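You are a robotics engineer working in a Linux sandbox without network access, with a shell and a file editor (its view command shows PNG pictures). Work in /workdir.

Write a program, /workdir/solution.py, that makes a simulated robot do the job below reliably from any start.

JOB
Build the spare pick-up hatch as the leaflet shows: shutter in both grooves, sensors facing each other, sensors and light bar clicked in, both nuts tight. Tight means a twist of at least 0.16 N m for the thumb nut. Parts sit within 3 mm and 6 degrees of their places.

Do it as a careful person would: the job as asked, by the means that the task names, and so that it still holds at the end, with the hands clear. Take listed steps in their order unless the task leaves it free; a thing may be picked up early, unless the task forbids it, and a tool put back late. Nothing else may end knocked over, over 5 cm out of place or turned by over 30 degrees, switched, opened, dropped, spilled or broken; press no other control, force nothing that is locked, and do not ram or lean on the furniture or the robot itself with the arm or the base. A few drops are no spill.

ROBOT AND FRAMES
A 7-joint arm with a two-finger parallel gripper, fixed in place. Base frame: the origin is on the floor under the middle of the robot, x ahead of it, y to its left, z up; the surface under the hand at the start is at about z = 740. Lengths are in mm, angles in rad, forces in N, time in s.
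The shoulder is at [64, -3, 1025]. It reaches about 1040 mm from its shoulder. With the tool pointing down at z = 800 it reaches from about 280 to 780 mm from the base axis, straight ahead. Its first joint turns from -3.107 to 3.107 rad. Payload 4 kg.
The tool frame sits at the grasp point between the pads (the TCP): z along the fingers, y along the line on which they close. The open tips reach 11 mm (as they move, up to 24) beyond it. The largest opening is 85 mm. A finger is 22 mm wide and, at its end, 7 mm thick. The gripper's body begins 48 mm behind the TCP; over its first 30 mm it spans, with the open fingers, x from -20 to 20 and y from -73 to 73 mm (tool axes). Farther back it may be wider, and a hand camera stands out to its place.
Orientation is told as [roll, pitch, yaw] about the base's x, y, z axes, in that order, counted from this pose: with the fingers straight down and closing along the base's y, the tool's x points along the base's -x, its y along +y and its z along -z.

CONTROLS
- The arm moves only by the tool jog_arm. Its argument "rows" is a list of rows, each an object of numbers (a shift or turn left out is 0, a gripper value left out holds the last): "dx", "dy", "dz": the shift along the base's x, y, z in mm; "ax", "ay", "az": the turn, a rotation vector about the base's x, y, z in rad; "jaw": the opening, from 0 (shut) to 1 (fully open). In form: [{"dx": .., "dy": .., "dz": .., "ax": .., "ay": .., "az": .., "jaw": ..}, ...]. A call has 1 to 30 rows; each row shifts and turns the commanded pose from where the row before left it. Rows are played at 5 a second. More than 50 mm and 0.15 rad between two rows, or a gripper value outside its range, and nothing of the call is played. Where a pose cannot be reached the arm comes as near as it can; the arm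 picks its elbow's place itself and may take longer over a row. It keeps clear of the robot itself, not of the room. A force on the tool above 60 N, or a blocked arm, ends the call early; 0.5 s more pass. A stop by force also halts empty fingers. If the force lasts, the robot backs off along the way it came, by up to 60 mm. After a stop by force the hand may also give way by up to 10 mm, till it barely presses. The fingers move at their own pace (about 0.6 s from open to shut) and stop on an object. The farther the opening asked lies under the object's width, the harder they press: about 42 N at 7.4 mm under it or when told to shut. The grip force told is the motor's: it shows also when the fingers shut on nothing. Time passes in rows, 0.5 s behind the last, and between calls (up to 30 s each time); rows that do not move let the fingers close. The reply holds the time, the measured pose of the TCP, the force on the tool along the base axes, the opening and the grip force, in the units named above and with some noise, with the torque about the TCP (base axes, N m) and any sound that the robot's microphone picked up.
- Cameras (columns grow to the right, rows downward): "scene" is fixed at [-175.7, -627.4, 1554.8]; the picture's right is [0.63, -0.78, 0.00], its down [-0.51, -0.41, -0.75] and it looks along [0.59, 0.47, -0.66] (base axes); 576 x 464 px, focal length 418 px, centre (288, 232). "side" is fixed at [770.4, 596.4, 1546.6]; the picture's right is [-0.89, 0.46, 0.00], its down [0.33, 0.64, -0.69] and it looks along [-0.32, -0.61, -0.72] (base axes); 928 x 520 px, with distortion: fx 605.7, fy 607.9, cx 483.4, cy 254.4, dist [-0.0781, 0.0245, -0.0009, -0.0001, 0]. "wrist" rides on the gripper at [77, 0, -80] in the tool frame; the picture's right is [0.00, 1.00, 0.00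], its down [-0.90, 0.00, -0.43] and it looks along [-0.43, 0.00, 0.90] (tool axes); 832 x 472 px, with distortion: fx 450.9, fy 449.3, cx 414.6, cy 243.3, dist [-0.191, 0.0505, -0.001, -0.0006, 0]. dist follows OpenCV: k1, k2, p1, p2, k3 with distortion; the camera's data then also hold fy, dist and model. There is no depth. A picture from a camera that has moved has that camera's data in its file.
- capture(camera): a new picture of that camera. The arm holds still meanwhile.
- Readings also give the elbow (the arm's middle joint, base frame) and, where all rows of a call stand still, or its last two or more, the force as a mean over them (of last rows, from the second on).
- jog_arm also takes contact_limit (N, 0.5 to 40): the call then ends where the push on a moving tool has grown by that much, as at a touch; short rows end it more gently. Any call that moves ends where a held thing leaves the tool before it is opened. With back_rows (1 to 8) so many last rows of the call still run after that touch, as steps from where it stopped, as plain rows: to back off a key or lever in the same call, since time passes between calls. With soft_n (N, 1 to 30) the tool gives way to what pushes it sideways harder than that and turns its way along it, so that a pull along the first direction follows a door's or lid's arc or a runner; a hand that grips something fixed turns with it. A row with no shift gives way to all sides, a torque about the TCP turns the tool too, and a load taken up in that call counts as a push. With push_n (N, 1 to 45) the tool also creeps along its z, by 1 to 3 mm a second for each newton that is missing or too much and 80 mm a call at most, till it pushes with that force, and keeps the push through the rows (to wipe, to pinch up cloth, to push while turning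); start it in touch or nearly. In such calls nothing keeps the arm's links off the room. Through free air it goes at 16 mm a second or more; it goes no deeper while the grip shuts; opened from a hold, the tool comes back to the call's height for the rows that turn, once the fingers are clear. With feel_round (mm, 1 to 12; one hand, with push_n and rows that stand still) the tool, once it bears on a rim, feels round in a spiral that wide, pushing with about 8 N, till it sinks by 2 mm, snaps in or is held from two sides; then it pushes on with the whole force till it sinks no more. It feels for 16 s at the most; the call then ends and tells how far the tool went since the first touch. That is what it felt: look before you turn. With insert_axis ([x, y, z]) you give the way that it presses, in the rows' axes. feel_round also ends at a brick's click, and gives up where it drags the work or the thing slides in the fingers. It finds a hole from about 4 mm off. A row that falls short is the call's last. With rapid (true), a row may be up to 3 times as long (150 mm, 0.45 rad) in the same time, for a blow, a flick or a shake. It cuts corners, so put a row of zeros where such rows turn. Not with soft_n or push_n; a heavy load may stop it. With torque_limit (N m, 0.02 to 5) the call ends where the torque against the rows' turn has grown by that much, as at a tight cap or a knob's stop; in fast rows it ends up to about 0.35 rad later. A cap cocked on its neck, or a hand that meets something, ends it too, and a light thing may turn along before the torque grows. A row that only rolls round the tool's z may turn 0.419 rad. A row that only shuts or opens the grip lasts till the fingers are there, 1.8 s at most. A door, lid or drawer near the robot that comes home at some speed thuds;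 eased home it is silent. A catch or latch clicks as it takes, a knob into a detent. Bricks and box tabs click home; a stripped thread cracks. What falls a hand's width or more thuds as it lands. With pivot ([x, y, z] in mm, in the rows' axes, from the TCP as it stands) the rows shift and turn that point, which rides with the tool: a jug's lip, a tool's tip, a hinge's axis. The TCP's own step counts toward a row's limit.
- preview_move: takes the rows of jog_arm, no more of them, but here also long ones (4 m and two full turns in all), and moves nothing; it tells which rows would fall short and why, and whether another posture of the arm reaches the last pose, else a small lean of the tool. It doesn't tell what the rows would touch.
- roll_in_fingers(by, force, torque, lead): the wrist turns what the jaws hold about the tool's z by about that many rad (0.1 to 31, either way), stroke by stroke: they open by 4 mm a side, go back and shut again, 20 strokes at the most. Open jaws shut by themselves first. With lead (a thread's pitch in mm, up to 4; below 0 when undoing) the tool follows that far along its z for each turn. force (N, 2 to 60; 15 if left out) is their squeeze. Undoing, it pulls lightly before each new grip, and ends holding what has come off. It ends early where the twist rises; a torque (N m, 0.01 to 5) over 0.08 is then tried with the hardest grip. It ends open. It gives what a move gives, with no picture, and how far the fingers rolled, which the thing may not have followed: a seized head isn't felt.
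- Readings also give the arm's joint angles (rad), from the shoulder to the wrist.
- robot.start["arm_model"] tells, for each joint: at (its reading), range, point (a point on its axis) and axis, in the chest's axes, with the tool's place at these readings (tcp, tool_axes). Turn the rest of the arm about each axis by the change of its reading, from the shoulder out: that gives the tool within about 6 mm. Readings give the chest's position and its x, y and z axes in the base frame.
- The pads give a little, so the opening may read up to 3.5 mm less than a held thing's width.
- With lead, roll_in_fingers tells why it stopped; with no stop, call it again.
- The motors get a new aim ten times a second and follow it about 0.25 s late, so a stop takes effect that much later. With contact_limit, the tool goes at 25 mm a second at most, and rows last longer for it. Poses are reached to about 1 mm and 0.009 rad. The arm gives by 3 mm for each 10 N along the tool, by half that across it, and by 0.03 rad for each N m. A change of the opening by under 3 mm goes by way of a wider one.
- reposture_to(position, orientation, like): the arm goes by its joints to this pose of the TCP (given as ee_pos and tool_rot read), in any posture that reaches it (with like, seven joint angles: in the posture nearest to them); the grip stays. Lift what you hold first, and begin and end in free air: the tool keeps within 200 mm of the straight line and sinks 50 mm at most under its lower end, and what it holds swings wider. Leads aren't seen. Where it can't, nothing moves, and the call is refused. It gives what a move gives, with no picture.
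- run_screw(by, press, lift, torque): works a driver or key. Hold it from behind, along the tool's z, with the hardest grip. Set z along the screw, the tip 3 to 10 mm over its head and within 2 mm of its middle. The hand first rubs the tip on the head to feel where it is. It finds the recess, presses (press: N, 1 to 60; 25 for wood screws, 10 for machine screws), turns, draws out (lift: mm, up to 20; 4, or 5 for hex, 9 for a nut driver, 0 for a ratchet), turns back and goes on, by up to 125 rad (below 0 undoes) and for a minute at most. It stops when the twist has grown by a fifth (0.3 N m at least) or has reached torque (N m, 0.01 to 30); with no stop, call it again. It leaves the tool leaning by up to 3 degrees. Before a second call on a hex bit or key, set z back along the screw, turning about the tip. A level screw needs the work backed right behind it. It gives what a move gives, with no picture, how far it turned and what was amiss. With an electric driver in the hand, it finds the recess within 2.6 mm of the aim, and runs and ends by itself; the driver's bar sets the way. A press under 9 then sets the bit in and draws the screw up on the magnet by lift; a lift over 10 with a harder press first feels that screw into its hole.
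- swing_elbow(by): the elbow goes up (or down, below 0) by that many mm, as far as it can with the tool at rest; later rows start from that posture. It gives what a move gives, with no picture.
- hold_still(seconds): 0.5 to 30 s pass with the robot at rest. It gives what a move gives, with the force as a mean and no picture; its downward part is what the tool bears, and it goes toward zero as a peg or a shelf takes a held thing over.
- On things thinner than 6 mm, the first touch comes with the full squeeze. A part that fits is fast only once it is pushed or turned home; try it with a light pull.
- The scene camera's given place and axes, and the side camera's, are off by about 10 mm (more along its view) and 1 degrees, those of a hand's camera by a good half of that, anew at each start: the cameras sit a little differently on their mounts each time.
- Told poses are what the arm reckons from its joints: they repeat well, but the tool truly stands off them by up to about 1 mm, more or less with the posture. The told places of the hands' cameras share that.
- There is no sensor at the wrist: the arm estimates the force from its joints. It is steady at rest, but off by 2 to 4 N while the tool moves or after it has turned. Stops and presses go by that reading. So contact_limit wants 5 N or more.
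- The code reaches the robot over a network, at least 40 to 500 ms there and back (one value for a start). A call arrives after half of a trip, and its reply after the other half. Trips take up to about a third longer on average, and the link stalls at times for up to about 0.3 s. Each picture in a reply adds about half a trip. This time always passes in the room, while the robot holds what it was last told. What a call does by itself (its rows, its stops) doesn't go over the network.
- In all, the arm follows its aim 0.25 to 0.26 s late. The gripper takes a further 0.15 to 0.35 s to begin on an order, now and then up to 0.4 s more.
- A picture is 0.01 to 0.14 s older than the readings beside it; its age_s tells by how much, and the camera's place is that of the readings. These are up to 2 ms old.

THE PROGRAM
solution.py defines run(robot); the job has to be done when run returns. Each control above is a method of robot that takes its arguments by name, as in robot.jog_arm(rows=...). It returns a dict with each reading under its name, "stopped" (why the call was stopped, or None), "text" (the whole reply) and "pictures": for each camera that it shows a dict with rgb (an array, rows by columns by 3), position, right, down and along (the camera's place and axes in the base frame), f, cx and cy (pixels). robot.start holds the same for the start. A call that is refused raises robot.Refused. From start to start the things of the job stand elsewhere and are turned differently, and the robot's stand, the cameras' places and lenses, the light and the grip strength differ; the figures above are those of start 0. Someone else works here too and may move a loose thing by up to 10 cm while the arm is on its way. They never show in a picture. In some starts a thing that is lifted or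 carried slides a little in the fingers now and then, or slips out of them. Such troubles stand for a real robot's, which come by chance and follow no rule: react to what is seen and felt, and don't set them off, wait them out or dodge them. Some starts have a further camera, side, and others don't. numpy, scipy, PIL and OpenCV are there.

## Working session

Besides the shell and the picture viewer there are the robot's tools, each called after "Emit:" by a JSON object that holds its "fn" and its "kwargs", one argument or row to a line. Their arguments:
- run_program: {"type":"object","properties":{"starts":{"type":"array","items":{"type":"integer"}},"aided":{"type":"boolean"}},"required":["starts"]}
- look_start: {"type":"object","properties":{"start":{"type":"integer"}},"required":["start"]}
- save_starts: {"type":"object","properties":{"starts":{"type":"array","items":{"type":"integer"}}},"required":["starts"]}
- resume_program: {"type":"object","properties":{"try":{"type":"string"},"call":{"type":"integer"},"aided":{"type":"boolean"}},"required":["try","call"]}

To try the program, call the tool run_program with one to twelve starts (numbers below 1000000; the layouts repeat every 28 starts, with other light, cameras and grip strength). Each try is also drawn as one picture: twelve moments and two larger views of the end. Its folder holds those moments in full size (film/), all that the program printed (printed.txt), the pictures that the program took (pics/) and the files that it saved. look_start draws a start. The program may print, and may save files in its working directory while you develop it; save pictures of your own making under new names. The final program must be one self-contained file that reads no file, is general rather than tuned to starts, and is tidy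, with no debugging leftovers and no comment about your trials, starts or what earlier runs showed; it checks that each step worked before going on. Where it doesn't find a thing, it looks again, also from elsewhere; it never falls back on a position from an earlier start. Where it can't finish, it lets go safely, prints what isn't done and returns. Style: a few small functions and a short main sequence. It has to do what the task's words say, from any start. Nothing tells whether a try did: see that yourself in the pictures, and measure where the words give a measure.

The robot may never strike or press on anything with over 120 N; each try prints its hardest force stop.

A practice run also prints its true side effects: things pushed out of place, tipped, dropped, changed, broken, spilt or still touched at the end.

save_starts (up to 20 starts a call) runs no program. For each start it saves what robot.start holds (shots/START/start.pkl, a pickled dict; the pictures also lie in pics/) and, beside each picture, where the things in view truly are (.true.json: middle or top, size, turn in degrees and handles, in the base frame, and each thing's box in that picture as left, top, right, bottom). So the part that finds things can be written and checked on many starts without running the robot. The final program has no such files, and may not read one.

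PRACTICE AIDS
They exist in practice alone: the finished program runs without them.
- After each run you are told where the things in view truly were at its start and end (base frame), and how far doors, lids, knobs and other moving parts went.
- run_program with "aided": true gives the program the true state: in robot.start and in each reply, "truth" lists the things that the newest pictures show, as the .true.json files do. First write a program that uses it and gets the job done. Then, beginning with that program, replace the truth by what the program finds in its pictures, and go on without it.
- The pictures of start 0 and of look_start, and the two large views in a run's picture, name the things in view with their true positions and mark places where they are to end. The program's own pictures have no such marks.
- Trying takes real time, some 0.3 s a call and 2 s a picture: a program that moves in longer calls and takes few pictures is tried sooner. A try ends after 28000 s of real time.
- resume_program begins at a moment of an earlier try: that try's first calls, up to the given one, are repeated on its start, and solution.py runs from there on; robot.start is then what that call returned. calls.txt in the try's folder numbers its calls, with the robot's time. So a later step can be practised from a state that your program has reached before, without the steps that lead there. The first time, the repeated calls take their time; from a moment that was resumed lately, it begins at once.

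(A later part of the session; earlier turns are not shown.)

```bash
cd /workdir && cat src/e_arm.py src/g_bench.py src/h_find.py
```

```text
# ---------------------------------------------------------------- arm

SHOULDER = np.array([60.0, 0.0, 1025.0])
UPPER_ARM, FOREARM, HAND = 420.8, 314.4, 309.5
NEAREST, FARTHEST = 255.0, 727.0
DOWN = np.diag([-1.0, 1.0, -1.0, 1.0])
OUTWARD = flat(yaw=PI) @ DOWN
UP = np.array([0.0, 0.0, 1.0])


def wrist_state(tool):
    """The wrist's distance from the shoulder, its bend and its twist, with the elbow up."""
    axis, to_wrist = tool[:3, 2], tool[:3, 3] - HAND * tool[:3, 2] - SHOULDER
    span = norm(to_wrist)
    ahead = to_wrist / span
    above = (UP - ahead * ahead[2]) / norm(UP - ahead * ahead[2])
    droop = np.arccos(np.clip((FOREARM ** 2 + span ** 2 - UPPER_ARM ** 2) / (2 * FOREARM * span), -1, 1))
    forearm = ahead * np.cos(droop) - above * np.sin(droop)
    level = forearm - axis * (forearm @ axis)
    return span, np.arccos(forearm @ axis), np.arctan2(level @ tool[:3, 1], level @ tool[:3, 0])


def in_reach(tool, twist_limit=2.8):
    span, bend, twist = wrist_state(tool)
    return NEAREST <= span <= FARTHEST and 0.15 < bend <= 1.98 and abs(twist) <= twist_limit


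def leaned_into_reach(tool):
    """The pose, with the tool leaning about the TCP by as little as the arm's reach asks for."""
    for _ in range(150):
        span, bend, _ = wrist_state(tool)
        if NEAREST <= span <= FARTHEST and bend <= 1.98:
            break
        axis = np.cross(tool[:3, 2], tool[:3, 3] - SHOULDER)
        tool = turned(tool, axis / norm(axis) * (-0.008 if span < NEAREST else 0.008))
    return tool


def to_polar(tool):
    """Radius, bearing, height, twist and lean (two values) of a tool pose, as seen from the shoulder."""
    x, y, _ = tool[:3, 3] - SHOULDER
    bearing = np.arctan2(y, x)
    local = flat(yaw=-bearing) @ tool
    axis = np.cross(-UP, local[:3, 2])
    lean = axis * np.arccos(np.clip(-local[2, 2], -1, 1)) / (norm(axis) + 1e-12)
    upright, joint = pose(turn=-lean) @ local, wrist_state(tool)[2]
    twist = joint + wrap(np.arctan2(upright[1, 0], upright[0, 0]) - joint)
    return np.array([np.hypot(x, y), bearing, tool[2, 3], twist, lean[0], lean[1]])


def from_polar(radius, bearing, height, twist=0.0, lean_x=0.0, lean_y=0.0):
    return flat(*SHOULDER[:2], 0, bearing) @ pose((radius, 0, height), (lean_x, lean_y, 0)) @ flat(yaw=twist) @ OUTWARD


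def eased(count):
    return (1 - np.cos(np.linspace(0, PI, int(count) + 1)[1:])) / 2


def straight(a, b, pace=28.0):
    """Poses along the straight line from a to b, about `pace` mm apart."""
    step = step_between(a, b)
    count = np.ceil(max(norm(step[:3]) / pace, norm(step[3:]) / 0.085, 1))
    return [turned(pose(share * step[:3]) @ a, share * step[3:]) for share in eased(count)]


def swing(a, b, bow=0):
    """Poses round the shoulder from polar place a to b, bowed inward, on which the wrist keeps off its end stop."""
    step, inward = b - a, bow * np.eye(6)[0]
    length = norm([abs(step[0]) + 2 * bow, step[1] * max(a[0], b[0]), step[2]])
    count = np.ceil(max(length / 28, (abs(step[1] + step[3]) + norm(step[4:])) / 0.085, 1))
    return [leaned_into_reach(from_polar(*(a + share * step - np.sin(PI * share) * inward))) for share in eased(count)]


class Arm:
    """The robot, with its measured pose, its commanded pose (aim) and the fingers' gap."""

    def __init__(self, robot):
        self.robot, self.offsets, self.sounds = robot, [], []
        self.note(robot.start, anew=True)

    def note(self, reply, anew=False):
        self.reply, self.gap = reply, reply['finger_gap']
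        self.sounds += re.findall(r'\w+', ' '.join(re.findall(r'heard:(.*)', reply['text'])))
        self.pose = pose(reply['ee_pos'], Rotation.from_euler('xyz', reply['tool_rot']).as_rotvec()) @ DOWN
        if self.offsets:
            self.pose[:3, 3] += np.median(self.offsets, axis=0)
        if anew or reply['stopped']:
            self.aim = self.pose
        return reply

    def clicked(self):
        """Whether a catch was heard to take, and not to let go again."""
        return [sound for sound in self.sounds if sound in ('snap', 'pop')][-1:] == ['snap']

    def look(self):
        view = View(self.robot.capture(camera='wrist')['pictures']['wrist'], self.gap)
        self.offsets.append(view.tool[:3, 3] - self.reply['ee_pos'])
        self.pose = view.tool
        return view

    def play(self, poses, **options):
        """Runs through the poses; returns why it stopped early, or None."""
        rows = []
        for goal in poses:
            step = step_between(self.aim, goal)
            count = int(np.ceil(max(norm(step[:3]) / 49, norm(step[3:]) / 0.148, 1)))
            rows += [dict(zip(('dx', 'dy', 'dz', 'ax', 'ay', 'az'), map(float, step / count)))] * count
            self.aim = goal
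        for first in range(0, len(rows), 30):
            if self.note(self.robot.jog_arm(rows=rows[first:first + 30], **options))['stopped']:
                return self.reply['stopped']
        return None

    def glide(self, poses):
        """Moves through free air. Half of the miss at the end is made up for in the next move."""
        stopped = self.play(poses)
        miss = step_between(self.aim, self.pose)
        if stopped or norm(miss[:3]) > 8 or norm(miss[3:]) > 0.05:
            self.aim = self.pose
            raise Failed(stopped or 'the arm did not get where it was sent')
        self.aim = turned(pose(miss[:3] / 2) @ self.aim, miss[3:] / 2)

    def move(self, goal, pace=28.0):
        self.glide(straight(self.aim, goal, pace))

    def feel_to(self, goal, force, pace=1.5):
        """Moves straight on until the goal or a touch; returns whether it touched."""
        step = step_between(self.aim, goal)
        shares = np.linspace(0, 1, int(norm(step[:3]) / pace) + 2)[1:]
        return bool(self.play([turned(pose(s * step[:3]) @ self.aim, s * step[3:]) for s in shares], contact_limit=force))

    def pull(self, shift):
        """Draws a heavy thing along, making up for how the arm gives, and then takes the strain off."""
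        goal = self.pose[:2, 3] + shift[:2]
        for sink in (2, 1, 0):
            if self.play(straight(self.aim, flat(*(goal - self.pose[:2, 3]), -sink) @ self.aim, 3)):
                raise Failed(self.reply['stopped'])
        self.play(straight(self.aim, self.pose, 4))

    def feel_round(self, radius):
        """Presses down and feels round for the hole."""
        self.note(self.robot.jog_arm(rows=[{}] * 3, push_n=9, feel_round=radius, insert_axis=[0, 0, -1]), anew=True)

    def roll(self, angle, torque):
        """Turns what the fingers hold on a thread; returns how far, and whether the torque was reached."""
        text = self.note(self.robot.roll_in_fingers(by=angle, force=20, torque=torque, lead=float(np.sign(angle))), anew=True)['text']
        return abs(float(re.search(r'fingers rolled: (\S+)', text)[1])), 'torque asked for' in text

    def open_to(self, gap):
        self.note(self.robot.jog_arm(rows=[{'jaw': float(np.clip(gap / 85, 0, 1))}, {}]))

    def unwind(self, goal):
        """Goes to the pose by the joints, into the plain elbow-up posture."""
        _, bearing, _, twist, _, _ = to_polar(goal)
        angles = Rotation.from_matrix((goal @ DOWN)[:3, :3]).as_euler('xyz')
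        self.note(self.robot.reposture_to(position=goal[:3, 3].tolist(), orientation=angles.tolist(),
                                          like=[float(bearing), 0.3, 0, 1.5, 0, 1.3, float(twist)]), anew=True)


# ---------------------------------------------------------------- handling

class Bench:
    """The arm and the things on the table.

    For the part in the hand (held) it keeps the grip, the tool's pose at which it was taken,
    how it looked then (gripped), its present pose in the tool's frame (hold), the poses
    into which it is likely to fall, and how often it has missed its seat.
    """

    def __init__(self, robot):
        self.arm, self.things, self.table, self.bearing = Arm(robot), [], 740.0, 0.0
        self.site, self.likely, self.misses = Site(), [], 0
        self.sill = self.held = self.grip = self.taken = self.gripped = self.hold = None

    def others(self, *things):
        return [other for other in self.things if other not in things]

    def loose(self, kind):
        return [thing for thing in self.things if thing.kind is kind]

    def planner(self, *things):
        return Planner(self.others(*things), self.table, self.site)

    def moving(self, tool):
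        """The hand and what it holds, at that pose of the tool."""
        return [hand_at(tool, self.arm.gap)] + ([Thing(self.held.shape, tool @ self.hold)] if self.held else [])

    def overhang(self, tool):
        return max(OVERHANG, *map(self.site.overhang, self.moving(tool)))

    def is_clear(self, tool, margin=24):
        return all(body.lowest > self.table + 15 and distance(body, thing, margin) >= margin
                   for body in self.moving(tool) for thing in self.others(self.held))

    def travel(self, goal):
        """Rises as far as needed, swings over the things and away from the walls, and comes down on the goal."""
        start, end = to_polar(self.arm.aim), to_polar(goal)
        bow = min((0, 40, 80, 130), key=lambda bow: max(map(self.overhang, swing(start, end, bow))) + bow / 10)
        for height in np.arange(max(start[2], end[2], self.table + 100), 1300, 20):
            up, over = (np.r_[place[:2], height, place[3:]] for place in (start, end))
            if all(map(self.is_clear, [leaned_into_reach(from_polar(*up)), *swing(up, over, bow)])):
                return self.arm.glide(swing(start, up) + swing(up, over, bow) + swing(over, end))
        raise Failed('there is no free way')

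    def refit(self, thing, view, spread=ON_TABLE, spans=(14, 14, 0, 0, 0, 0.12), doubt=0.0):
        """Corrects the thing's pose by the view; returns the share of its edges that were met."""
        others, moved = self.others(thing), copy(thing)
        support = fit(thing, [view], spread, others, (3, 2))
        scan(moved, view, spans, others)
        rival = fit(moved, [view], spread, others, (2.5, 2))
        if rival > support + doubt:
            thing.pose, support = moved.pose, rival
        return support

    def refit_sill(self, view):
        self.sill.pose = levelled(self.sill.pose, self.table)
        if self.refit(self.sill, view, (0.7, 0.7, 0.2, 0.0015, 0.0015, 0.005), (10, 10, 0, 0, 0, 0.04), 0.15) < 0.45:
            raise Lost('the sill is not where it was', self.sill)

    def look_at(self, part, tool):
        """Corrects the part's pose from above the tool pose with which it is to be taken."""
        plumb = turned(tool, np.cross(tool[:3, 2], -UP))
        hover = leaned_into_reach(raised(plumb, 60))
        free = self.is_clear(hover, 12) and self.overhang(hover) < OVERHANG + 10
        self.travel(hover if free else leaned_into_reach(raised(tool, 60)))
        view = self.arm.look()
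        support = self.refit(part, view, leeway(part))
        twin = Thing(part.shape, part.pose @ flat(yaw=PI))
        if part.upright and part.shape in (SENSOR, GUIDE) and fit(twin, [view], ON_TABLE, self.others(part), (2, 2)) > max(support + 0.05, 0.6):
            part.pose = twin.pose
            raise Failed('it faces the other way')
        if support < 0.55:
            raise Lost('it is not where it was seen', part)

    def reach_for(self, part, tool):
        """Brings the open fingers down round the part, and shuts them."""
        if norm(step_between(self.arm.aim, tool)[3:]) > 0.25:
            self.travel(leaned_into_reach(raised(tool, 60)))
        self.arm.move(raised(tool, 25))
        if self.arm.feel_to(tool, 10, 4):
            raise Lost('the fingers met something', part)
        self.arm.open_to(0)

    def take(self, part, grip):
        arm = self.arm
        arm.open_to(grip.opening)
        self.look_at(part, part.pose @ grip.approach)
        self.taken, up = part.pose @ grip.approach, (part.pose @ part.footing)[:3, 2]
        self.likely = [] if part.askew or not part.upright else [part.pose]
        self.reach_for(part, self.taken)
        if not self.spans(grip.width, grip.skew):
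            raise Lost('the fingers missed it', part)
        slack = (inv(self.taken) @ arm.pose)[:3, 3] * (1, 0, 1)
        self.held, self.grip, self.hold = part, grip, inv(grip.tool @ flat(*slack))
        self.memorise_hold()
        arm.move(pose(35 * up) @ self.taken, 10)

    def memorise_hold(self):
        """Notes how the part looks in the shut fingers while it still stands on the table."""
        part, view = self.held, self.arm.look()
        part.pose = view.tool @ self.hold
        support = fit(part, [view], (1, 0.1, 0.2, 0.001, 0.002, 0.001), self.others(part), (4, 2), self.grip.pinch)
        self.hold = inv(view.tool) @ part.pose
        self.gripped = Thing(as_seen(part, view, self.others(part)), self.hold)
        return support

    def spans(self, width, skew=0):
        return -4.5 < self.arm.gap - width < 2.5 + skew

    def check_grip(self):
        """Gives the part up as lost if the fingers' gap tells that it has left the hand."""
        if self.held and not self.spans(self.grip.width, self.grip.skew):
            part, self.held = self.held, None
            part.pose = self.arm.pose @ self.hold
            raise Lost('it has slipped out of the fingers', part)

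    def check_hold(self):
        """Measures how the part has slid and turned since it was gripped; returns the view."""
        self.check_grip()
        view = self.arm.look()
        self.hold = track(self.gripped, self.hold, view, self.others(self.held), self.grip.pinch)
        self.held.pose = view.tool @ self.hold
        return view

    def line_up(self, seat, height):
        """Brings the held part to that height over its seat, by what the camera shows of both."""
        for _ in range(3):
            view = self.check_hold()
            self.refit_sill(view)
            goal = raised(self.sill.pose @ seat, height) @ inv(self.hold)
            miss = step_between(view.tool, goal)
            self.arm.move(goal, 4)
            if norm(miss[:2]) < 3 and norm(miss[3:]) < 0.02:
                break

    def height_over(self, seat):
        """How high the held part's higher end is over its seat."""
        ends = np.outer(SIDES, (self.held.shape.high[0], 0, 0))
        return apply(inv(self.sill.pose @ seat) @ self.arm.pose @ self.hold, ends)[:, 2].max()

    def lower(self, seat, height):
        """Lowers the held part straight down, until that height over its seat or a touch."""
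        drop = self.height_over(seat) - height
        self.arm.feel_to(raised(self.arm.aim, -max(drop, 0)), 8, 1.5 if drop < 30 else 4)
        self.check_hold()
        return self.height_over(seat)

    def release(self):
        """Opens the fingers a little, if they press on anything, and rises."""
        if self.held:
            self.held.pose, self.held = self.arm.pose @ self.hold, None
        if self.arm.reply['grip_force'] > 3:
            self.arm.open_to(self.arm.gap + 11)
        self.arm.move(leaned_into_reach(raised(self.arm.pose, 50)), 10)

    def set_down(self, tool):
        """Puts the held part down where the tool has about that pose."""
        self.travel(leaned_into_reach(raised(tool, 45)))
        self.arm.move(raised(tool, 35))
        self.arm.feel_to(raised(tool, -4), 8, 2)
        if self.held.kind is GUIDES and self.arm.pose[2, 3] > tool[2, 3] + 12:
            self.arm.feel_round(3)
            self.arm.feel_to(raised(self.arm.aim, tool[2, 3] - 4 - self.arm.aim[2, 3]), 8, 2)
        self.check_grip()
        self.release()

    def join(self, part):
        """From now on the part counts as a piece of the sill."""
        at = inv(self.sill.pose) @ part.pose
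        self.sill.shape = self.sill.shape.joined(part.shape, flat(*at[:3, 3]) if part.kind is NUTS else at)
        self.things, self.likely, self.misses = self.others(part), [], 0

# ---------------------------------------------------------------- finding the things

def lookout(bench, radius, bearing):
    """The tool's pose with which the camera looks down on that place, as steeply as the walls allow."""
    for back in range(0, 300, 20):
        eye = flat(*SHOULDER[:2], 0, bearing) @ pose((radius - back, 0, 1180), (0, -back / 440, 0))
        tool = leaned_into_reach(eye @ flat(yaw=PI / 2) @ OUTWARD @ flat(yaw=PI / 2) @ inv(TOLD_MOUNT))
        if bench.overhang(tool) <= OVERHANG:
            break
    return tool


def views_from(bench, radius, bearings):
    views = []
    for bearing in bearings:
        bench.travel(lookout(bench, radius, bearing))
        views.append(bench.arm.look())
    return views


def sweep(bench, radius):
    """Views of the whole table, from an arc round the shoulder."""
    return views_from(bench, radius, bench.bearing + np.radians(np.arange(-64, 65, 16)))


def whole_table(bench, views):
    arc = [from_polar(radius, bench.bearing + np.radians(angle), 0)[:2, 3]
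           for radius, half in ((200, 80), (820, 72), (1120, 40)) for angle in range(-half, half + 1, 8)]
    return Survey(views, bench.table, np.min(arc, axis=0), np.max(arc, axis=0))


def work_bearing(robot):
    """The direction of the work, as the scene camera's aim tells it."""
    scene = robot.start['pictures'].get('scene') or robot.capture(camera='scene')['pictures']['scene']
    eye, along = np.array(scene['position']), np.array(scene['along'])
    x, y, _ = eye + along * (740 - eye[2]) / along[2] - SHOULDER
    return min(np.arctan2(y, x), np.radians(38))


def find_sill(bench, views):
    """Finds the sill, and by it the camera's mount and the table's height."""
    sill = whole_table(bench, views).find(BASE.sample(), [])
    if sill:
        calibrate(sorted(views, key=lambda view: norm((view.camera - sill.pose)[:2, 3]))[:3], sill)
        sill.pose = levelled(sill.pose, sill.pose[2, 3])
        bench.sill, bench.things, bench.table = sill, [sill], sill.pose[2, 3]


def find_board(bench, views):
    """The parts board lies under the two guides, and the shutter stands in its clips behind them."""
    a, b = (guide.pose for guide in bench.loose(GUIDES))
    x, y = (a + b)[:2, 0]
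    board = Thing(BOARD, flat(*(a + b)[:2, 3] / 2, bench.table, np.arctan2(x, -y)) @ flat(0, 31), HOLDER)
    pane = Thing(PANE, board.pose @ flat(0, 32, 12), SHUTTER)
    supports = fit(board, views, ON_TABLE, bench.things + [pane]), fit(pane, views, IN_CLIPS, bench.things)
    if min(supports) > 0.5:
        bench.things += [board, pane]


def missing(bench):
    """The kinds of which a piece has not been found yet, the large ones first."""
    kinds = sorted([PAPER, *PARTS], key=lambda kind: -np.prod(kind.shape.high - kind.shape.low))
    return [kind for kind in kinds for _ in range(max(1, len(kind.seats)) - len(bench.loose(kind)))]


def survey(bench):
    """Calibrates the camera and finds the things, from further arcs if one is not enough."""
    arm, views = bench.arm, []
    bench.bearing = work_bearing(arm.robot)
    arm.open_to(85)
    arm.move(leaned_into_reach(raised(arm.aim, max(0, 1100 - arm.aim[2, 3]))))
    arm.unwind(lookout(bench, 440, bench.bearing))
    for radius in (540, 440, 630):
        views += sweep(bench, radius)
        if not bench.sill:
            View.mount = match_pads(views[-1])
            calibrate(views)
            find_sill(bench, views)
        table = whole_table(bench, views)
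        for kind in [kind for kind in missing(bench) if bench.sill and kind is not SHUTTER]:
            bench.things += filter(None, [table.find(kind.sample(), bench.things)])
            if kind is GUIDES and len(bench.loose(GUIDES)) == 2:
                find_board(bench, views)
        if bench.sill:
            bench.site.extend(bench.things)
        if not missing(bench):
            break
    if SHUTTER in missing(bench):
        raise Failed('the sill or the parts board is not to be seen')


def searches(bench, near):
    """Surveys of the table: round that pose, if there is one, and then all over it."""
    if near is not None:
        radius, bearing = to_polar(flat(*near[:3, 3]) @ OUTWARD)[:2]
        radius = np.clip(radius, 430, 600)
        views = views_from(bench, radius + 30, bearing + np.array([-0.2, 0.2])) + views_from(bench, radius - 40, [bearing])
        yield Survey(views, bench.table, near[:2, 3] - 280, near[:2, 3] + 280)
    for radius in (540, 440):
        yield whole_table(bench, sweep(bench, radius))


def find_again(bench, lost):
    """Looks for a thing that has been moved or dropped, or was never seen."""
    known = bench.things = bench.others(lost)
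    for table in searches(bench, lost.pose):
        is_part = lost is not bench.sill
        found = table.confirm(lost, bench.likely if is_part else (), known) or table.find(lost, known, fallen=is_part)
        if found:
            lost.pose, lost.askew, bench.things = found.pose, found.askew, known + [lost]
            bench.site.extend([lost])
            return lost
    raise Failed(f'no {lost.kind.name} is to be seen')
```

```bash
cd /workdir && cat src/c_vision.py src/d_search.py
```

```text
# ---------------------------------------------------------------- pictures

TOLD_MOUNT = pose((77, 0, -80), (0, -0.4445, 0)) @ flat(yaw=PI / 2)


class View:
    """A wrist picture with the tool's pose and the fingers' gap at that moment."""
    mount = TOLD_MOUNT

    def __init__(self, picture, gap):
        told = np.eye(4)
        told[:3, :3] = Rotation.from_matrix(np.c_[picture['right'], picture['down'], picture['along']]).as_matrix()
        told[:3, 3] = picture['position']
        self.tool, self.gap = told @ inv(TOLD_MOUNT), gap
        self.focal = np.array([picture['f'], picture.get('fy', picture['f'])])
        self.centre = np.array([picture['cx'], picture['cy']])
        self.dist = np.array(picture.get('dist', np.zeros(5)), float)
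        self.image = cv2.GaussianBlur(np.float32(picture['rgb']), (0, 0), 0.6)
        self.grain = float(np.median(norm(self.image[:, 2:] - self.image[:, :-2], axis=2))) + 0.5

    @property
    def camera(self):
        return self.tool @ View.mount

    def lens(self, points):
        """Pixels of points that are given in the camera's axes."""
        depth = np.maximum(points[..., 2], 1.0)
        x, y = points[..., 0] / depth, points[..., 1] / depth
        k1, k2, p1, p2, k3 = self.dist
        r = x * x + y * y
        gain = 1 + r * (k1 + r * (k2 + r * k3))
        bent = np.stack([x * gain + 2 * p1 * x * y + p2 * (r + 2 * x * x),
                         y * gain + 2 * p2 * x * y + p1 * (r + 2 * y * y)], axis=-1)
        return np.clip(bent * self.focal + self.centre, -9999, 9999)

    def pixels(self, points):
        return self.lens(apply(inv(self.camera), points))

    def rays(self, pixels):
        """Directions through the pixels, in the base's axes."""
        plain = cv2.undistortPoints(((pixels - self.centre) / self.focal)[:, None], np.eye(3), self.dist)[:, 0]
        return np.c_[plain, np.ones(len(plain))] @ self.camera[:3, :3].T

    def shows(self, pixels, margin=5):
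        size = np.array(self.image.shape[1::-1])
        return ((pixels > margin) & (pixels < size - 1 - margin)).all(axis=-1)

    def sample(self, pixels):
        pixels = np.float32(pixels)
        return cv2.remap(self.image, pixels[..., 0], pixels[..., 1], cv2.INTER_LINEAR, borderMode=cv2.BORDER_REPLICATE)

    def trace(self, at, edges):
        """Pixels and pixel normals of the edges of a thing at the given pose."""
        to_camera = inv(self.camera) @ at
        pixels = self.lens(apply(to_camera, edges[:, :3]))
        along = self.lens(apply(to_camera, edges[:, :3] + 0.1 * edges[:, 3:])) - pixels
        return pixels, along[:, ::-1] * (1, -1) / (norm(along, axis=1, keepdims=True) + 1e-9)

    def unhidden(self, at, points, others):
        """Which points of a thing lie in the picture, behind neither the fingers nor other things."""
        points = apply(at, points)
        free = self.shows(self.pixels(points))
        for frame, boxes in [(self.tool, finger_boxes(self.gap, 0.7))] + [(o.pose, o.shape.boxes) for o in others]:
            back = inv(frame)
            free[free] = ~hidden(apply(back, points[free]), apply(back, self.camera[:3, 3]), boxes)
        return free

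    def clear_edges(self, thing, others, aloft=False):
        """The thing's edges that are in sight and have no second edge close beside them."""
        shape, eye = thing.shape, apply(inv(thing.pose), self.camera[:3, 3])
        outline = shape.outline(eye)
        edges = np.vstack([outline, shape.creases])
        height = edges[:, :3] @ thing.pose[2, :3]
        usable = (np.arange(len(edges)) < len(outline)) & (aloft | (height > height.min() + 1))
        seen = self.unhidden(thing.pose, edges[:, :3], others) & ~hidden(edges[:, :3], eye, shape.cover)
        edges, usable = edges[seen], usable[seen]
        pixels, normals = self.trace(thing.pose, edges)
        i, j = cKDTree(pixels.reshape(-1, 2)).query_pairs(7, output_type='ndarray').T
        apart = np.abs(((pixels[i] - pixels[j]) * normals[i]).sum(axis=1))
        twins = (np.abs((normals[i] * normals[j]).sum(axis=1)) > 0.97) & (apart > 1.0) & (apart < 3.0)
        usable[i[twins]] = usable[j[twins]] = False
        return edges[usable]

    def steps(self, pixels, normals, reach):
        """The step in colour at every half pixel within reach along the normals, in units of the grain."""
        ticks = np.arange(-reach - 0.5, reach + 0.6, 0.5)
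        across = pixels[:, None] + ticks[:, None] * normals[:, None]
        along = (normals[:, ::-1] * (1, -1))[:, None]
        profile = np.mean([self.sample(across + k * along) for k in (-2, -1, 0, 1, 2)], axis=0)
        return norm(profile[:, 2:] - profile[:, :-2], axis=2) / self.grain

    def nearest_edges(self, pixels, normals, reach):
        """Offset along the normal to the best step in colour near each pixel, and trust in it."""
        if not len(pixels):
            return np.zeros(0), np.zeros(0)
        slope, ticks = self.steps(pixels, normals, reach + 0.5), np.arange(-reach, reach + 0.1, 0.5)
        left, middle, right = slope[:, :-2], slope[:, 1:-1], slope[:, 2:]
        merit = np.sqrt(middle) * np.exp(-0.5 * (ticks / reach) ** 2) * ((middle >= left) & (middle >= right))
        best = np.arange(len(pixels)), merit.argmax(axis=1)
        shift = (left - right)[best] / np.minimum((left + right - 2 * middle)[best], -1e-6)
        trust = np.clip(middle[best] - 0.7, 0, 1) * (merit[best] > 0)
        return ticks[best[1]] + 0.25 * np.clip(shift, -1, 1), trust

    def sharp_edges(self):
        """Pixels and normals of the sharp edges in the whole picture."""
        soft = cv2.GaussianBlur(self.image, (0, 0), 0.8) * 4 / self.grain
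        gx, gy = cv2.Sobel(soft, -1, 1, 0), cv2.Sobel(soft, -1, 0, 1)
        rows, columns = np.nonzero(cv2.Canny(np.int16(gx), np.int16(gy), 16, 32, L2gradient=True))
        angles = np.arctan2(*(cv2.blur(a.sum(axis=2), (5, 5))[rows, columns] for a in (2 * gx * gy, gx * gx - gy * gy))) / 2
        thinned = np.nonzero((rows + columns) % 3 == 0)[0][:30000]
        pixels, normals = np.c_[columns, rows][thinned], np.c_[np.cos(angles), np.sin(angles)][thinned]
        pixels = pixels + self.nearest_edges(pixels, normals, 1)[0][:, None] * normals
        slope = self.steps(pixels, normals, 3)
        flanks = np.sort([slope[:, :6].min(axis=1), slope[:, 7:].min(axis=1)], axis=0)
        sharp = (slope[:, 6] > 1.7) & (flanks < np.outer((0.5, 0.7), slope[:, 6])).all(axis=0)
        return pixels[sharp], normals[sharp]


class Match:
    """Edges of a model paired with the edges that one view shows near them."""

    def __init__(self, view, at, edges, reach):
        self.view, self.points, self.lengthwise = view, edges[:, :3], np.abs(edges[:, 3]) > 0.7
        pixels, self.normals = view.trace(at, edges)
        offset, self.trust = view.nearest_edges(pixels, self.normals, reach)
        self.found, self.scale = pixels + offset[:, None] * self.normals, max(0.5, reach / 4)

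    def misses(self, local):
        return ((self.view.lens(local) - self.found) * self.normals).sum(axis=1)

    def equations(self, at):
        """Weighted misses, with their slopes by the thing's and by the camera's six freedoms."""
        to_camera = inv(self.view.camera) @ at
        local = apply(to_camera, self.points)
        miss = self.misses(local)
        slope = np.stack([(self.misses(local + 0.01 * axis) - miss) / 0.01 for axis in np.eye(3)], axis=1)
        own = slope @ to_camera[:3, :3]
        weight = 0.5 * np.sqrt(self.trust / (1 + (miss / self.scale) ** 2))[:, None]
        return (weight[:, 0] * miss, weight * np.c_[own, np.cross(self.points, own)],
                -weight * np.c_[slope, np.cross(local, slope)])

    def hits(self, at):
        miss = self.misses(apply(inv(self.view.camera) @ at, self.points))
        return self.trust * (np.abs(miss) < 1.2)


def balanced(lengthwise):
    """Weights that give a long thing's few cross edges their say."""
    weights = np.where(lengthwise, lengthwise.sum(), (~lengthwise).sum()) ** -0.6
    return weights / max(weights.sum(), 1e-9)


def least_step(misses, slopes, gone, spread):
    """Gauss-Newton step under a prior with the given spread, of which `gone` is used up."""
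    stiff = 1 / np.maximum(spread, 1e-7) ** 2
    return -np.linalg.solve(slopes.T @ slopes + np.diag(stiff), slopes.T @ misses + stiff * gone)


def fit(thing, views, spread, others=(), reaches=(6, 4, 2, 2), pivot=None):
    """Moves the thing onto its edges in the views; returns the share of its edges that were met.

    The spread tells how far it may be off: in its footing's frame or, if it is held aloft, in the pivot's.
    """
    gone, frame = np.zeros(6), thing.footing if pivot is None else pivot
    for reach in reaches:
        at = thing.pose @ frame
        matches = [Match(v, at, carried(inv(frame), v.clear_edges(thing, others, pivot is not None)), reach) for v in views]
        for _ in range(3):
            misses, slopes, _ = map(np.concatenate, zip(*(m.equations(at) for m in matches)))
            step = least_step(misses, slopes, gone, np.array(spread))
            at, gone = at @ pose(step[:3], step[3:]), gone + step
        thing.pose = at @ inv(frame)
    hits = np.concatenate([m.hits(at) for m in matches])
    weights = balanced(np.concatenate([m.lengthwise for m in matches]))
    return hits @ weights * min(1, len(hits) / 25)


def scan(thing, view, spans, others, pivot=None):
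    """Tries all shifts and turns within the spans, and moves the thing to where the most edges are met."""
    frame = thing.footing if pivot is None else pivot
    at, edges = thing.pose @ frame, carried(inv(frame), view.clear_edges(thing, others, pivot is not None))
    if len(edges) < 10 or not np.any(spans):
        return
    edges, ways = edges[::len(edges) // 250 + 1], np.diag(spans)[np.nonzero(spans)]
    pixels, normals = view.trace(at, edges)
    moves = np.array([((view.trace(at @ pose(way[:3] / 50, way[3:] / 50), edges)[0] - pixels) * normals).sum(axis=1) * 50
                      for way in ways], np.float32)
    counts = np.clip(np.percentile(np.abs(moves), 90, axis=1) / 1.2, 2, 22).astype(int)
    shares = np.float32(list(product(*(np.linspace(-1, 1, 2 * count + 1) for count in counts))))
    reach = np.ceil(np.abs(moves).sum(axis=0).max())
    slope = view.steps(pixels, normals, reach + 3)
    sharp = np.maximum(slope[:, 6:-6] - (slope[:, :-12] + slope[:, 12:]) / 2, 0)
    met = np.float32(sharp / (sharp + 1.5))[np.arange(len(edges)), np.int32(2 * (shares @ moves + reach) + 0.5)]
    step = shares[np.argmax(met @ balanced(np.abs(edges[:, 3]) > 0.7) - 0.04 * norm(shares, axis=1) ** 0.5)] @ ways
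    thing.pose = at @ pose(step[:3], step[3:]) @ inv(frame)


def as_seen(thing, view, others):
    """The thing's shape, marked with the sharp edges that the view shows on it."""
    pixels, normals = view.sharp_edges()
    eye, axes = apply(inv(thing.pose), view.camera[:3, 3]), thing.pose[:3, :3]
    rays = view.rays(pixels) @ axes
    along = view.rays(pixels + normals[:, ::-1] * (1, -1)) @ axes - rays
    depth = first_hit(eye, rays, thing.shape.boxes + [[-0.4], [0.4]])
    edges = np.c_[eye + rays * depth[:, None], along / norm(along, axis=1, keepdims=True)][np.isfinite(depth)]
    return Shape(rough=thing.shape.boxes, marks=[edges[view.unhidden(thing.pose, edges[:, :3], others)]])


def track(gripped, hold, view, others, pinch):
    """A part's pose in the hand: as last seen, unless a slide or a swivel since the grip fits clearly better."""
    guesses = []
    for doubt, start, spans in ((0, hold, np.zeros(6)), (0.1, gripped.pose, np.array([0, 0, 9, 0, 0, 0])),
                                (0.2, gripped.pose, np.array([2, 0, 9, 0, 0.12, 0]))):
        seen = Thing(gripped.shape, view.tool @ start)
        scan(seen, view, spans, others, pinch)
        support = fit(seen, [view], spans / 9 + (0.1, 0.1, 0.3, 0.001, 0.002, 0.001), others, (2, 2), pinch)
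        guesses.append((support - doubt, inv(view.tool) @ seen.pose))
    return max(guesses, key=lambda guess: guess[0])[1]


def match_pads(view):
    """First guess of the camera's mount, from where the open pads lie in the picture."""
    edges = pad_edges()
    grey = cv2.GaussianBlur(view.image.mean(axis=2), (0, 0), 1.5)
    slope = np.dstack([cv2.Sobel(grey, -1, 1, 0), cv2.Sobel(grey, -1, 0, 1)])
    normals = view.trace(view.tool, edges)[1]
    shifts = np.mgrid[-11:11.1:0.7, -11:11.1:0.7, -16:16.1:1.3].reshape(3, -1).T
    local, found = apply(inv(TOLD_MOUNT), edges[:, :3]), []
    for roll in (-0.02, 0, 0.02):
        at = np.float32(view.lens(apply(flat(yaw=-roll), local - shifts[:, None])))
        across = (cv2.remap(slope, at[..., 0], at[..., 1], cv2.INTER_LINEAR) * normals).sum(axis=2)
        score = np.sqrt(np.abs(across)).mean(axis=1)
        found.append((score.max(), TOLD_MOUNT @ flat(*shifts[score.argmax()], roll)))
    return max(found, key=lambda f: f[0])[1]


def calibrate(views, sill=None, reaches=(5, 3, 2, 2)):
    """Fits the camera's mount to the open pads and, if given, to the sill as seen from all views."""
    count = 12 + 6 * len(views)
    spread = np.r_[[6] * 3, [0.01] * 3, [10, 10, 5, 0.002, 0.002, 0.1], ([0.4] * 3 + [0.001] * 3) * len(views)]
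    gone = np.zeros(count)
    for reach in reaches:
        pads = [Match(v, v.tool, pad_edges(), reach) for v in views]
        sills = [Match(v, sill.pose, v.clear_edges(sill, ()), reach) for v in views if sill]
        for _ in range(3):
            misses, slopes = [], []
            for match in pads:
                miss, _, by_camera = match.equations(match.view.tool)
                misses.append(miss)
                slopes.append(np.pad(by_camera, ((0, 0), (0, count - 6))))
            for i, match in enumerate(sills):
                own = slice(12 + 6 * i, 18 + 6 * i)
                miss, by_sill, by_camera = match.equations(sill.pose @ pose(*np.split(gone[own], 2)))
                misses.append(0.6 * miss)
                slopes.append(0.6 * np.pad(np.c_[by_camera, by_sill], ((0, 0), (0, count - 12))))
                slopes[-1][:, own] = 0.6 * by_sill
            step = least_step(np.concatenate(misses), np.vstack(slopes), gone, spread)
            View.mount, gone = View.mount @ pose(step[:3], step[3:6]), gone + step
            if sill:
                sill.pose = sill.pose @ pose(step[6:9], step[9:12])
    return np.concatenate([m.hits(m.view.tool) for m in pads]).mean()


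# ---------------------------------------------------------------- search

CELL = 1.5
ON_TABLE = np.array([5, 5, 0.3, 0.001, 0.001, 0.1])
IN_CLIPS = np.array([3, 2, 0.5, 0.02, 0.002, 0.02])
ANYHOW = np.array([5, 5, 4, 0.06, 0.06, 0.1])


def hand_mask(view):
    """A picture that is 1 wherever the fingers do not cover the view."""
    mask = np.ones(view.image.shape[:2], np.float32)
    for low, high in hand_shape(round(view.gap)).boxes[:8]:
        corners = view.pixels(apply(view.tool, list(product(*zip(low - 2, high + 2)))))
        cv2.fillConvexPoly(mask, cv2.convexHull(np.int32(corners)), 0)
    return mask


class Survey:
    """Views of a patch of the table, searched for things by the level edges on their tops."""

    def __init__(self, views, table, low, high):
        self.views, self.table, self.low, self.fields = views, table, np.array(low), {}
        self.size = np.int32(np.ceil((high - self.low) / CELL / 8))

    def field(self, height):
        """The edges' directions (as doubled angles) on a level plane, as a mean over the views."""
        if height not in self.fields:
            x, y = np.meshgrid(*(self.low[i] + CELL * (8 * np.arange(self.size[i]) + 3.5) for i in (0, 1)))
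            total, count = 0, 0
            for view in self.views:
                pixels = np.float32(view.pixels(np.dstack([x, y, 0 * x + self.table + height])))
                pixels = cv2.resize(pixels, None, fx=8, fy=8)
                seen = cv2.erode(cv2.remap(hand_mask(view), pixels, None, cv2.INTER_NEAREST), None)[..., None]
                image = cv2.remap(np.log(view.image + 10), pixels, None, cv2.INTER_LINEAR)
                gx, gy = cv2.Sobel(image, -1, 1, 0), cv2.Sobel(image, -1, 0, 1)
                xx, yy, xy = (cv2.transform(a * b, np.ones((1, 3))) for a, b in ((gx, gx), (gy, gy), (gx, gy)))
                total = total + np.dstack([yy - xx, -2 * xy]) * (seen / (xx + yy + 0.25)[..., None])
                count = count + seen
            self.fields[height] = total / (count + 0.3)
        return self.fields[height]

    def peaks(self, shape, rest, count=14):
        """The poses at which the shape, lying in the rest pose, fits the edges best, with their scores."""
        layers = top_layers(shape, rest)
        if not layers:
            return []
        spots = np.vstack(list(layers.values()))[:, :2]
        radius = norm(spots, axis=1).max()
        period = PI if cKDTree(spots).query(-spots)[0].max() < 2 else 2 * PI
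        shrink = 1 if radius < 60 else 2
        cell, fields = CELL * shrink, {}
        for height in layers:
            small = cv2.resize(self.field(height), None, fx=1 / shrink, fy=1 / shrink, interpolation=cv2.INTER_AREA)
            fields[height] = cv2.GaussianBlur(small, (0, 0), 0.6)
        best, best_yaw = -1, 0
        for yaw in np.arange(0, period, min(0.17, 1.8 * cell / radius)):
            score = sum(cv2.matchTemplate(*padded(fields[height], edges, yaw, cell), cv2.TM_CCORR)
                        for height, edges in layers.items())
            best, best_yaw = np.maximum(score, best), np.where(score > best, yaw, best_yaw)
        rows, columns = np.nonzero(best == cv2.dilate(best, np.ones((7, 7))))
        order = np.argsort(-best[rows, columns])[:count]
        corner = self.low + (cell - CELL) / 2
        return [(best[r, c], flat(*(corner + cell * np.array([c, r])), self.table, best_yaw[r, c]) @ rest)
                for r, c in zip(rows[order], columns[order])]

    def support(self, thing, spread, known):
        """Fits the thing to the views that show it; returns the share of its edges that were met."""
        views = [view for view in self.views if view.shows(view.pixels(thing.skin)).any()]
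        support = fit(thing, views, spread, known, (5, 3, 2)) if views else 0
        return support if support and tint_agrees(thing, views) else 0

    def matches(self, sample, rest, known, askew=False):
        """(merit, thing) for each place at which such a thing seems to lie that the known things do not account for."""
        for score, at in self.peaks(sample.shape, rest):
            thing = Thing(sample.shape, at, sample.kind, askew)
            rivals = [other for other in known if not (other.kind is HOLDER and sample.kind.foot)]
            if not any(overlap(thing, other, 9 if askew else 3) for other in rivals):
                support = self.support(thing, ANYHOW if askew else ON_TABLE, known)
                if support > sample.kind.sure and (not askew or self.is_borne(thing, known)):
                    yield score * support ** 2 * (1 if thing.upright else 0.8) * (0.8 if askew else 1), thing

    def is_borne(self, thing, known):
        """Whether it rests on other things, without sinking into them or into the table."""
        return thing.lowest > self.table - 2.5 and abs(min(distance(thing, other) for other in known)) < 2.5

    def find(self, sample, known, fallen=False):
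        """The best match for the sample, or None. A fallen thing may lie on any face, and on other things."""
        rests = [(sample.shape.faces[0], sample.kind.foot, False)]
        for face, height in product(sample.shape.faces if fallen else (), (0, 8, 15)):
            _, width, tall = sample.shape.size(face)
            if (tall < 2 * width or not height) and not (face is rests[0][0] and height == sample.kind.foot):
                rests.append((face, height, height > 0))
        matches = [match for face, height, askew in rests for match in self.matches(sample, flat(z=height) @ inv(face), known, askew)]
        merit, thing = max(matches, key=lambda match: match[0], default=(0, None))
        return thing if merit > 0.1 else None

    def confirm(self, sample, poses, known):
        """The sample at the first of these poses at which the views show it, or None."""
        guesses = (Thing(sample.shape, at, sample.kind) for at in poses)
        return next((thing for thing in guesses if self.support(thing, leeway(thing), known) > 0.72), None)


def leeway(thing):
    return IN_CLIPS if thing.kind is SHUTTER else ON_TABLE


def overlap(a, b, depth):
    middle = apply(inv(b.pose) @ a.pose, [(a.shape.low + a.shape.high) / 2])
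    return depth_outside(middle, b.shape.boxes)[0] < 6 - depth or distance(a, b, 1) < -depth


def tint_agrees(thing, views):
    """Whether the top has the colour that such a thing should have."""
    if not thing.kind.tint:
        return True
    channel, wanted = thing.kind.tint
    spots = np.array(list(product((-0.8, -0.4, 0.4, 0.8), (-0.65, 0.65), [0.9]))) * thing.shape.high
    colours = []
    for view in views:
        pixels, eye = view.pixels(apply(thing.pose, spots)), apply(inv(thing.pose), view.camera[:3, 3])
        colours += list(view.sample(pixels[None])[0, view.shows(pixels) & ~hidden(spots, eye, thing.shape.boxes[:-1])])
    shares = [colour[channel] / ((colour.sum() - colour[channel]) / 2 + 10) for colour in colours]
    return not shares or (np.median(shares) > 1.27) == wanted


def top_layers(shape, rest):
    """Level edges that are seen from above, by height: x, y, direction and weight in each row."""
    edges = shape.edges[~hidden(shape.edges[:, :3], apply(inv(rest), (0, 0, 1e6)), shape.cover)]
    points, along = apply(rest, edges[:, :3]), edges[:, 3:] @ rest[:3, :3].T
    level = (np.abs(along[:, 2]) < 0.1) & (points[:, 2] > apply(rest, shape.skin)[:, 2].min() + 1)
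    heights = np.where(level, np.round(points[:, 2] / 3) * 3, -1)
    levels, counts = np.unique(heights[level], return_counts=True)
    levels = levels[counts > 0.08 * counts.sum()]
    used = np.isin(heights, levels)
    rows = np.c_[points[used, :2], np.arctan2(along[used, 1], along[used, 0]), balanced(np.abs(along[used, 0]) > 0.7)]
    return {height: rows[heights[used] == height] for height in levels}


def padded(field, edges, yaw, cell):
    """The field with a rim, and the template of the edges turned by yaw."""
    spots = np.int32(np.round(edges[:, :2] @ flat(yaw=yaw)[:2, :2].T / cell))
    x, y = np.abs(spots).max(axis=0)
    template = np.zeros((2 * y + 1, 2 * x + 1, 2), np.float32)
    doubled = 2 * (edges[:, 2] + yaw)
    np.add.at(template, (spots[:, 1] + y, spots[:, 0] + x), edges[:, 3:] * np.c_[np.cos(doubled), np.sin(doubled)])
    return cv2.copyMakeBorder(field, y, y, x, x, cv2.BORDER_CONSTANT), template
```

```bash
cd /workdir && cat t2.py t14.py x_log.py mk.sh lg.sh pm.py
```

```text
from tw import *
import time,sys
for s in map(int,sys.argv[1:]):
    W=world(s); out=[]; sill=[t for t in W if t.shape is SILL][0]; t0=time.time()
    board=[t for t in W if t.shape is BOARD][0]; board.kind=HOLDER; sill.kind=BASE
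    area=Site(); area.extend(W)
    P=lambda *p:Planner([t for t in W if t not in p],740,area)
    def draw(span,base,*riders):
        for _ in range(8):
            if span(base.pose)<=FARTHEST: break
            peg,shift,g=P(base,*riders).drag(span,base,*riders); end=dragged(base.pose,peg[:3,3],shift)
            d=step_between(base.home,end); out.append(f'{peg[:2,3].round()}{shift[:2].round()}'); sh=end@inv(base.pose)
            for t in (base,*riders): t.pose=sh@t.pose
        out.append(f'{base.kind.name} -> {d[:2].round()} {np.degrees(d[5]):.0f} span {span(end):.0f};')
    out.append(f'span {span_to_nuts(sill.pose):.0f}')
    if span_to_nuts(sill.pose)>FARTHEST: draw(span_to_nuts,sill)
    for k in KINDS.values():
        for seats in k.seats:
            p=[t for t in W if t.kind is k][0]; goals=[sill.pose@x for x in seats]
            g,goal=P(p).building(p,goals)
            if g is None and k is SHUTTER:
                tools=[inv(board.pose)@raised(p.pose@grip.tool,35) for grip in P(p).onward_grips(p,p.footing,goals)]
                draw(lambda at:min((wrist_state(at@t)[0] for t in tools),default=np.inf),board,p)
                g,goal=P(p).building(p,goals); out.append(f'pane {g and g.tool[:3,2].round(2)}')
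            if g is None:
                t1=time.time()
                try:
                    g,place=P(p).carrying(p,goals); out.append(f'{k.name}:fetch({time.time()-t1:.0f}s,{norm((place-p.pose)[:2,3]):.0f}mm,{g.approach[:3,2].round(2)})')
                except Failed: out.append(f'{k.name}:NONE')
                goal=goals[0]
            W.remove(p); sill.shape=sill.shape.joined(p.shape,inv(sill.pose)@goal if k is not NUTS else seats[0])
    print(s,f'{time.time()-t0:.0f}s',*out,flush=True)
from tw import *
import pickle
KK={k.name:k for k in PARTS+[BASE,PAPER,HOLDER]}
W=[Thing(KK[n].shape,p,KK[n]) for n,p in pickle.load(open('runs/022_start24/found.pkl','rb'))]
site=Site(); site.extend(W)
W=[t for t in W if t.kind.name in('sill','leaflet','parts board','head bar','thumb nut','light bar')]
p=[t for t in W if t.shape is HEAD][0]; P=Planner([t for t in W if t is not p],740.6,site)
print([(t.kind.name,round(distance(p,t,200))) for t in W])
rows=[]
for c,g in cheapest_first(p,carrying_grips(p,p.footing)):
    T=p.pose@g.approach; w=wrist_state(raised(T,35)); w0=wrist_state(T)
    if max(w[0],w0[0])<740: rows.append((round(c,1),g.tool[:3,3].round(),g.approach[:3,2].round(2),g.opening,np.array(w0),round(w[0]),round(hand_at(T,g.opening).lowest-740.6,1),round(site.overhang(hand_at(T,g.opening))),round(room(T,g.opening,P.others),1),round(P.room_at(T,g.opening),1)))
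print(len(rows))
for r in rows[:14]: print(*r)
print([r for r in rows if r[-1]>1.5][:2])


import time as _time
np.set_printoptions(precision=2,suppress=True,linewidth=200)
_STD=('time','ee_pos','tool_rot','wrist_force','ft_torque','finger_gap','grip_force','joint angles','elbow','chest position','chest axes','truth','mean force')
class Logged:
    def __init__(s,robot,verbose=False): s.r=robot; s.n=0; s.start=robot.start; s.Refused=robot.Refused; s.verbose=verbose; s.last=[]; s.pics=0; s.t0=_time.time(); s.t=0
    def __getattr__(s,name):
        f=getattr(s.r,name)
        def call(**kw):
            r=f(**kw); s.n+=1; s.t=r.get('time',s.t)
            if name=='capture': s.pics+=1; s.last=r.get('truth',[]); return r
            extra=[l.split('; the commanded')[0].replace('the force on the tool changed by as much as was asked','touch') for l in r['text'].split('\n') if l.split(':')[0] not in _STD and not l.startswith('joints allow')]
            if s.verbose or (extra and not(len(extra)==1 and extra[0].endswith('touch'))):
                k={a:b for a,b in kw.items() if a not in('rows','position','orientation','like')}
                log(f'   #{s.n}',name[:4],len(kw.get('rows',[])),k if k else '',r.get('time'),r.get('ee_pos'),'F',r.get('wrist_force'),'T',r.get('ft_torque'),'gap',r.get('finger_gap'),r.get('grip_force'),*extra)
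            return r
        return call
_LOG=open('log.txt','w')
_print=print
def log(*a): _print(*a,file=_LOG,flush=True)
def print(*a): log('!!',*a); _print(*a)
def show(T): return np.r_[T[:3,3],Rotation.from_matrix(T[:3,:3]).as_rotvec()*1000].round(1)
def nm(t): return t.kind.name if t.kind else 'board'
import pickle as _pk
_REC=open('fits.pkl','wb')
_TN={'beam sender':'sender','beam receiver':'receiver','shutter pane':'shutter','hatch sill':'sill','shutter pane':'shutter'}
_SEATED=[]
def _truth(self,thing,view):
    r=self.arm.robot; mid=apply(thing.pose,(thing.shape.low+thing.shape.high)/2+(1.5*(thing.shape is SENSOR),0,0))
    T=sorted([t for t in r.last if _TN.get(t['name'],t['name'])==nm(thing)],key=lambda t:norm(mid-t['centre']))[:1]
    return T,(['true-est',(view.tool[:3,:3].T@(T[0]['centre']-mid)).round(1),'tilt',T[0].get('tilt')] if T else [])
def _rec(self,thing,view,old,s,T,what):
    held=thing is self.held
    _pk.dump(dict(call=self.arm.robot.n,what=what,name=nm(thing),held=held,old=old,new=thing.pose,support=s,gap=view.gap,mount=View.mount,others=[(nm(t),t.pose) for t in self.others(thing)],truth=T,seated=list(_SEATED),grip=self.grip.tool if held else None,pinch=self.grip.pinch if held else None),_REC); _REC.flush()
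_joined=Shape.joined
def joined(self,other,at):
    _SEATED.append(([k.name for k in PARTS if k.shape is other][0],at)); log('  seated',show(at)); return _joined(self,other,at)
Shape.joined=joined
_look=Arm.look
def look(self): self.view=_look(self); return self.view
Arm.look=look
_refit=Bench.refit
def refit(self,thing,view,*a,**k):
    old=thing.pose; s=_refit(self,thing,view,*a,**k); T,tr=_truth(self,thing,view); _rec(self,thing,view,old,s,T,'refit')
    log(f'  #{self.arm.robot.n} fit',nm(thing),f'{s:.2f}',show(inv(old)@thing.pose),*tr); return s
Bench.refit=refit
_check=Bench.check_hold
def check_hold(self):
    view=out=_check(self); s=0; old=view.tool@self.gripped.pose; T,tr=_truth(self,self.held,view); _rec(self,self.held,view,old,s,T,'check'); p=self.grip.pinch
    log(f'  #{self.arm.robot.n} hold',show(inv(old@p)@self.held.pose@p)[[0,2,4]],*tr); return out
Bench.check_hold=check_hold
_memo=Bench.memorise_hold
def memorise_hold(self):
    h=self.hold; s=_memo(self); view=self.arm.view; old=view.tool@h; T,tr=_truth(self,self.held,view); _rec(self,self.held,view,old,s,T,'memo'); p=self.grip.pinch
    log(f'  #{self.arm.robot.n} memo',f'{s:.2f}',len(self.gripped.shape.edges),show(inv(old@p)@self.held.pose@p)[[0,2,4]],*tr); return s
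Bench.memorise_hold=memorise_hold
def _traced(owner,name,before=None,after=None):
    f=owner[name] if isinstance(owner,dict) else getattr(owner,name)
    def g(*a,**k):
        if before: before(*a,**k)
        r=f(*a,**k)
        if after: after(r,*a,**k)
        return r
    if isinstance(owner,dict): owner[name]=g
    else: setattr(owner,name,g)
def _things(b): log('things',[(nm(t),*t.pose[:2,3].round().astype(int).tolist(),round(np.degrees(np.arctan2(t.pose[1,0],t.pose[0,0])))) for t in b.things],'table',b.table,'mount',show(inv(TOLD_MOUNT)@View.mount))
_traced(globals(),'survey',after=lambda r,b:_things(b))
_traced(globals(),'find_again',after=lambda r,b,*a,**k:log('found again',nm(r),'call',b.arm.robot.n,show(r.pose),'up',r.footing[:3,2],'askew',r.askew,[(t['centre'],t.get('tilt'),t['foot_top_z']) for t in b.arm.robot.last if _TN.get(t['name'],t['name'])==nm(r)]))
_traced(globals(),'build_in',before=lambda b,p,*a:log('==',nm(p),show(p.pose),'call',b.arm.robot.n,'t',b.arm.robot.t))
_traced(Planner,'carrying',after=lambda r,*a:log('  fetch to',show(r[1])))
_traced(Planner,'drag',after=lambda r,p,sp,s,*a:log('  shift',nm(s),r[0][:3,3],r[1],'gone',step_between(s.home,s.pose),'span',sp(s.pose)))
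_traced(Bench,'take',before=lambda b,p,g:log('  take w',g.width,g.opening,'tool',g.tool[:3,3].round(1),'axis',g.approach[:3,2].round(2),'wrist',np.array(wrist_state(p.pose@g.approach))))
_traced(Bench,'lower',after=lambda r,b,seat,h,*a:log(f'  lower to {h}: {r:.1f}',show(inv(b.sill.pose@seat)@b.held.pose),'F',b.arm.reply['wrist_force']))
_run=run
def run(robot):
    robot=Logged(robot)
    try: _run(robot)
    except Exception:
        import traceback; log(traceback.format_exc()); _print(traceback.format_exc()[-300:])
    finally: log('wall',round(_time.time()-robot.t0),'sim',robot.t,'cpu',round(_time.process_time()),'calls',robot.n,'pics',robot.pics)
sh cat.sh; cat sol.py x_log.py > solution.py; python -c "import ast;ast.parse(open('solution.py').read())"; python -m pyflakes sol.py 2>/dev/null; rm -f log.txt
# lg.sh run from-pattern [n] [width]
grep -v '^  File\|^    [a-z~^]\|^      *[~^a-z]' runs/$1/log.txt | sed -n "/$2/,\$p" | sed -e "s/{'contact_limit': \([0-9]*\)}/c\1/" -e "s/{'push_n.*}/FEEL/" -e "s/{'by.*}//" -e 's/ T \[[^]]*\]//' -e 's/  */ /g' | cut -c1-${4:-190} | head -${3:-80}
from dev import *
from mont import mont
fs=[]
for a in sys.argv[1:]:
    r,c=a.split(':'); fs+=[pic(r,int(k)) for k in c.split(',')]
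mont(fs,'v/a.png',2)
```

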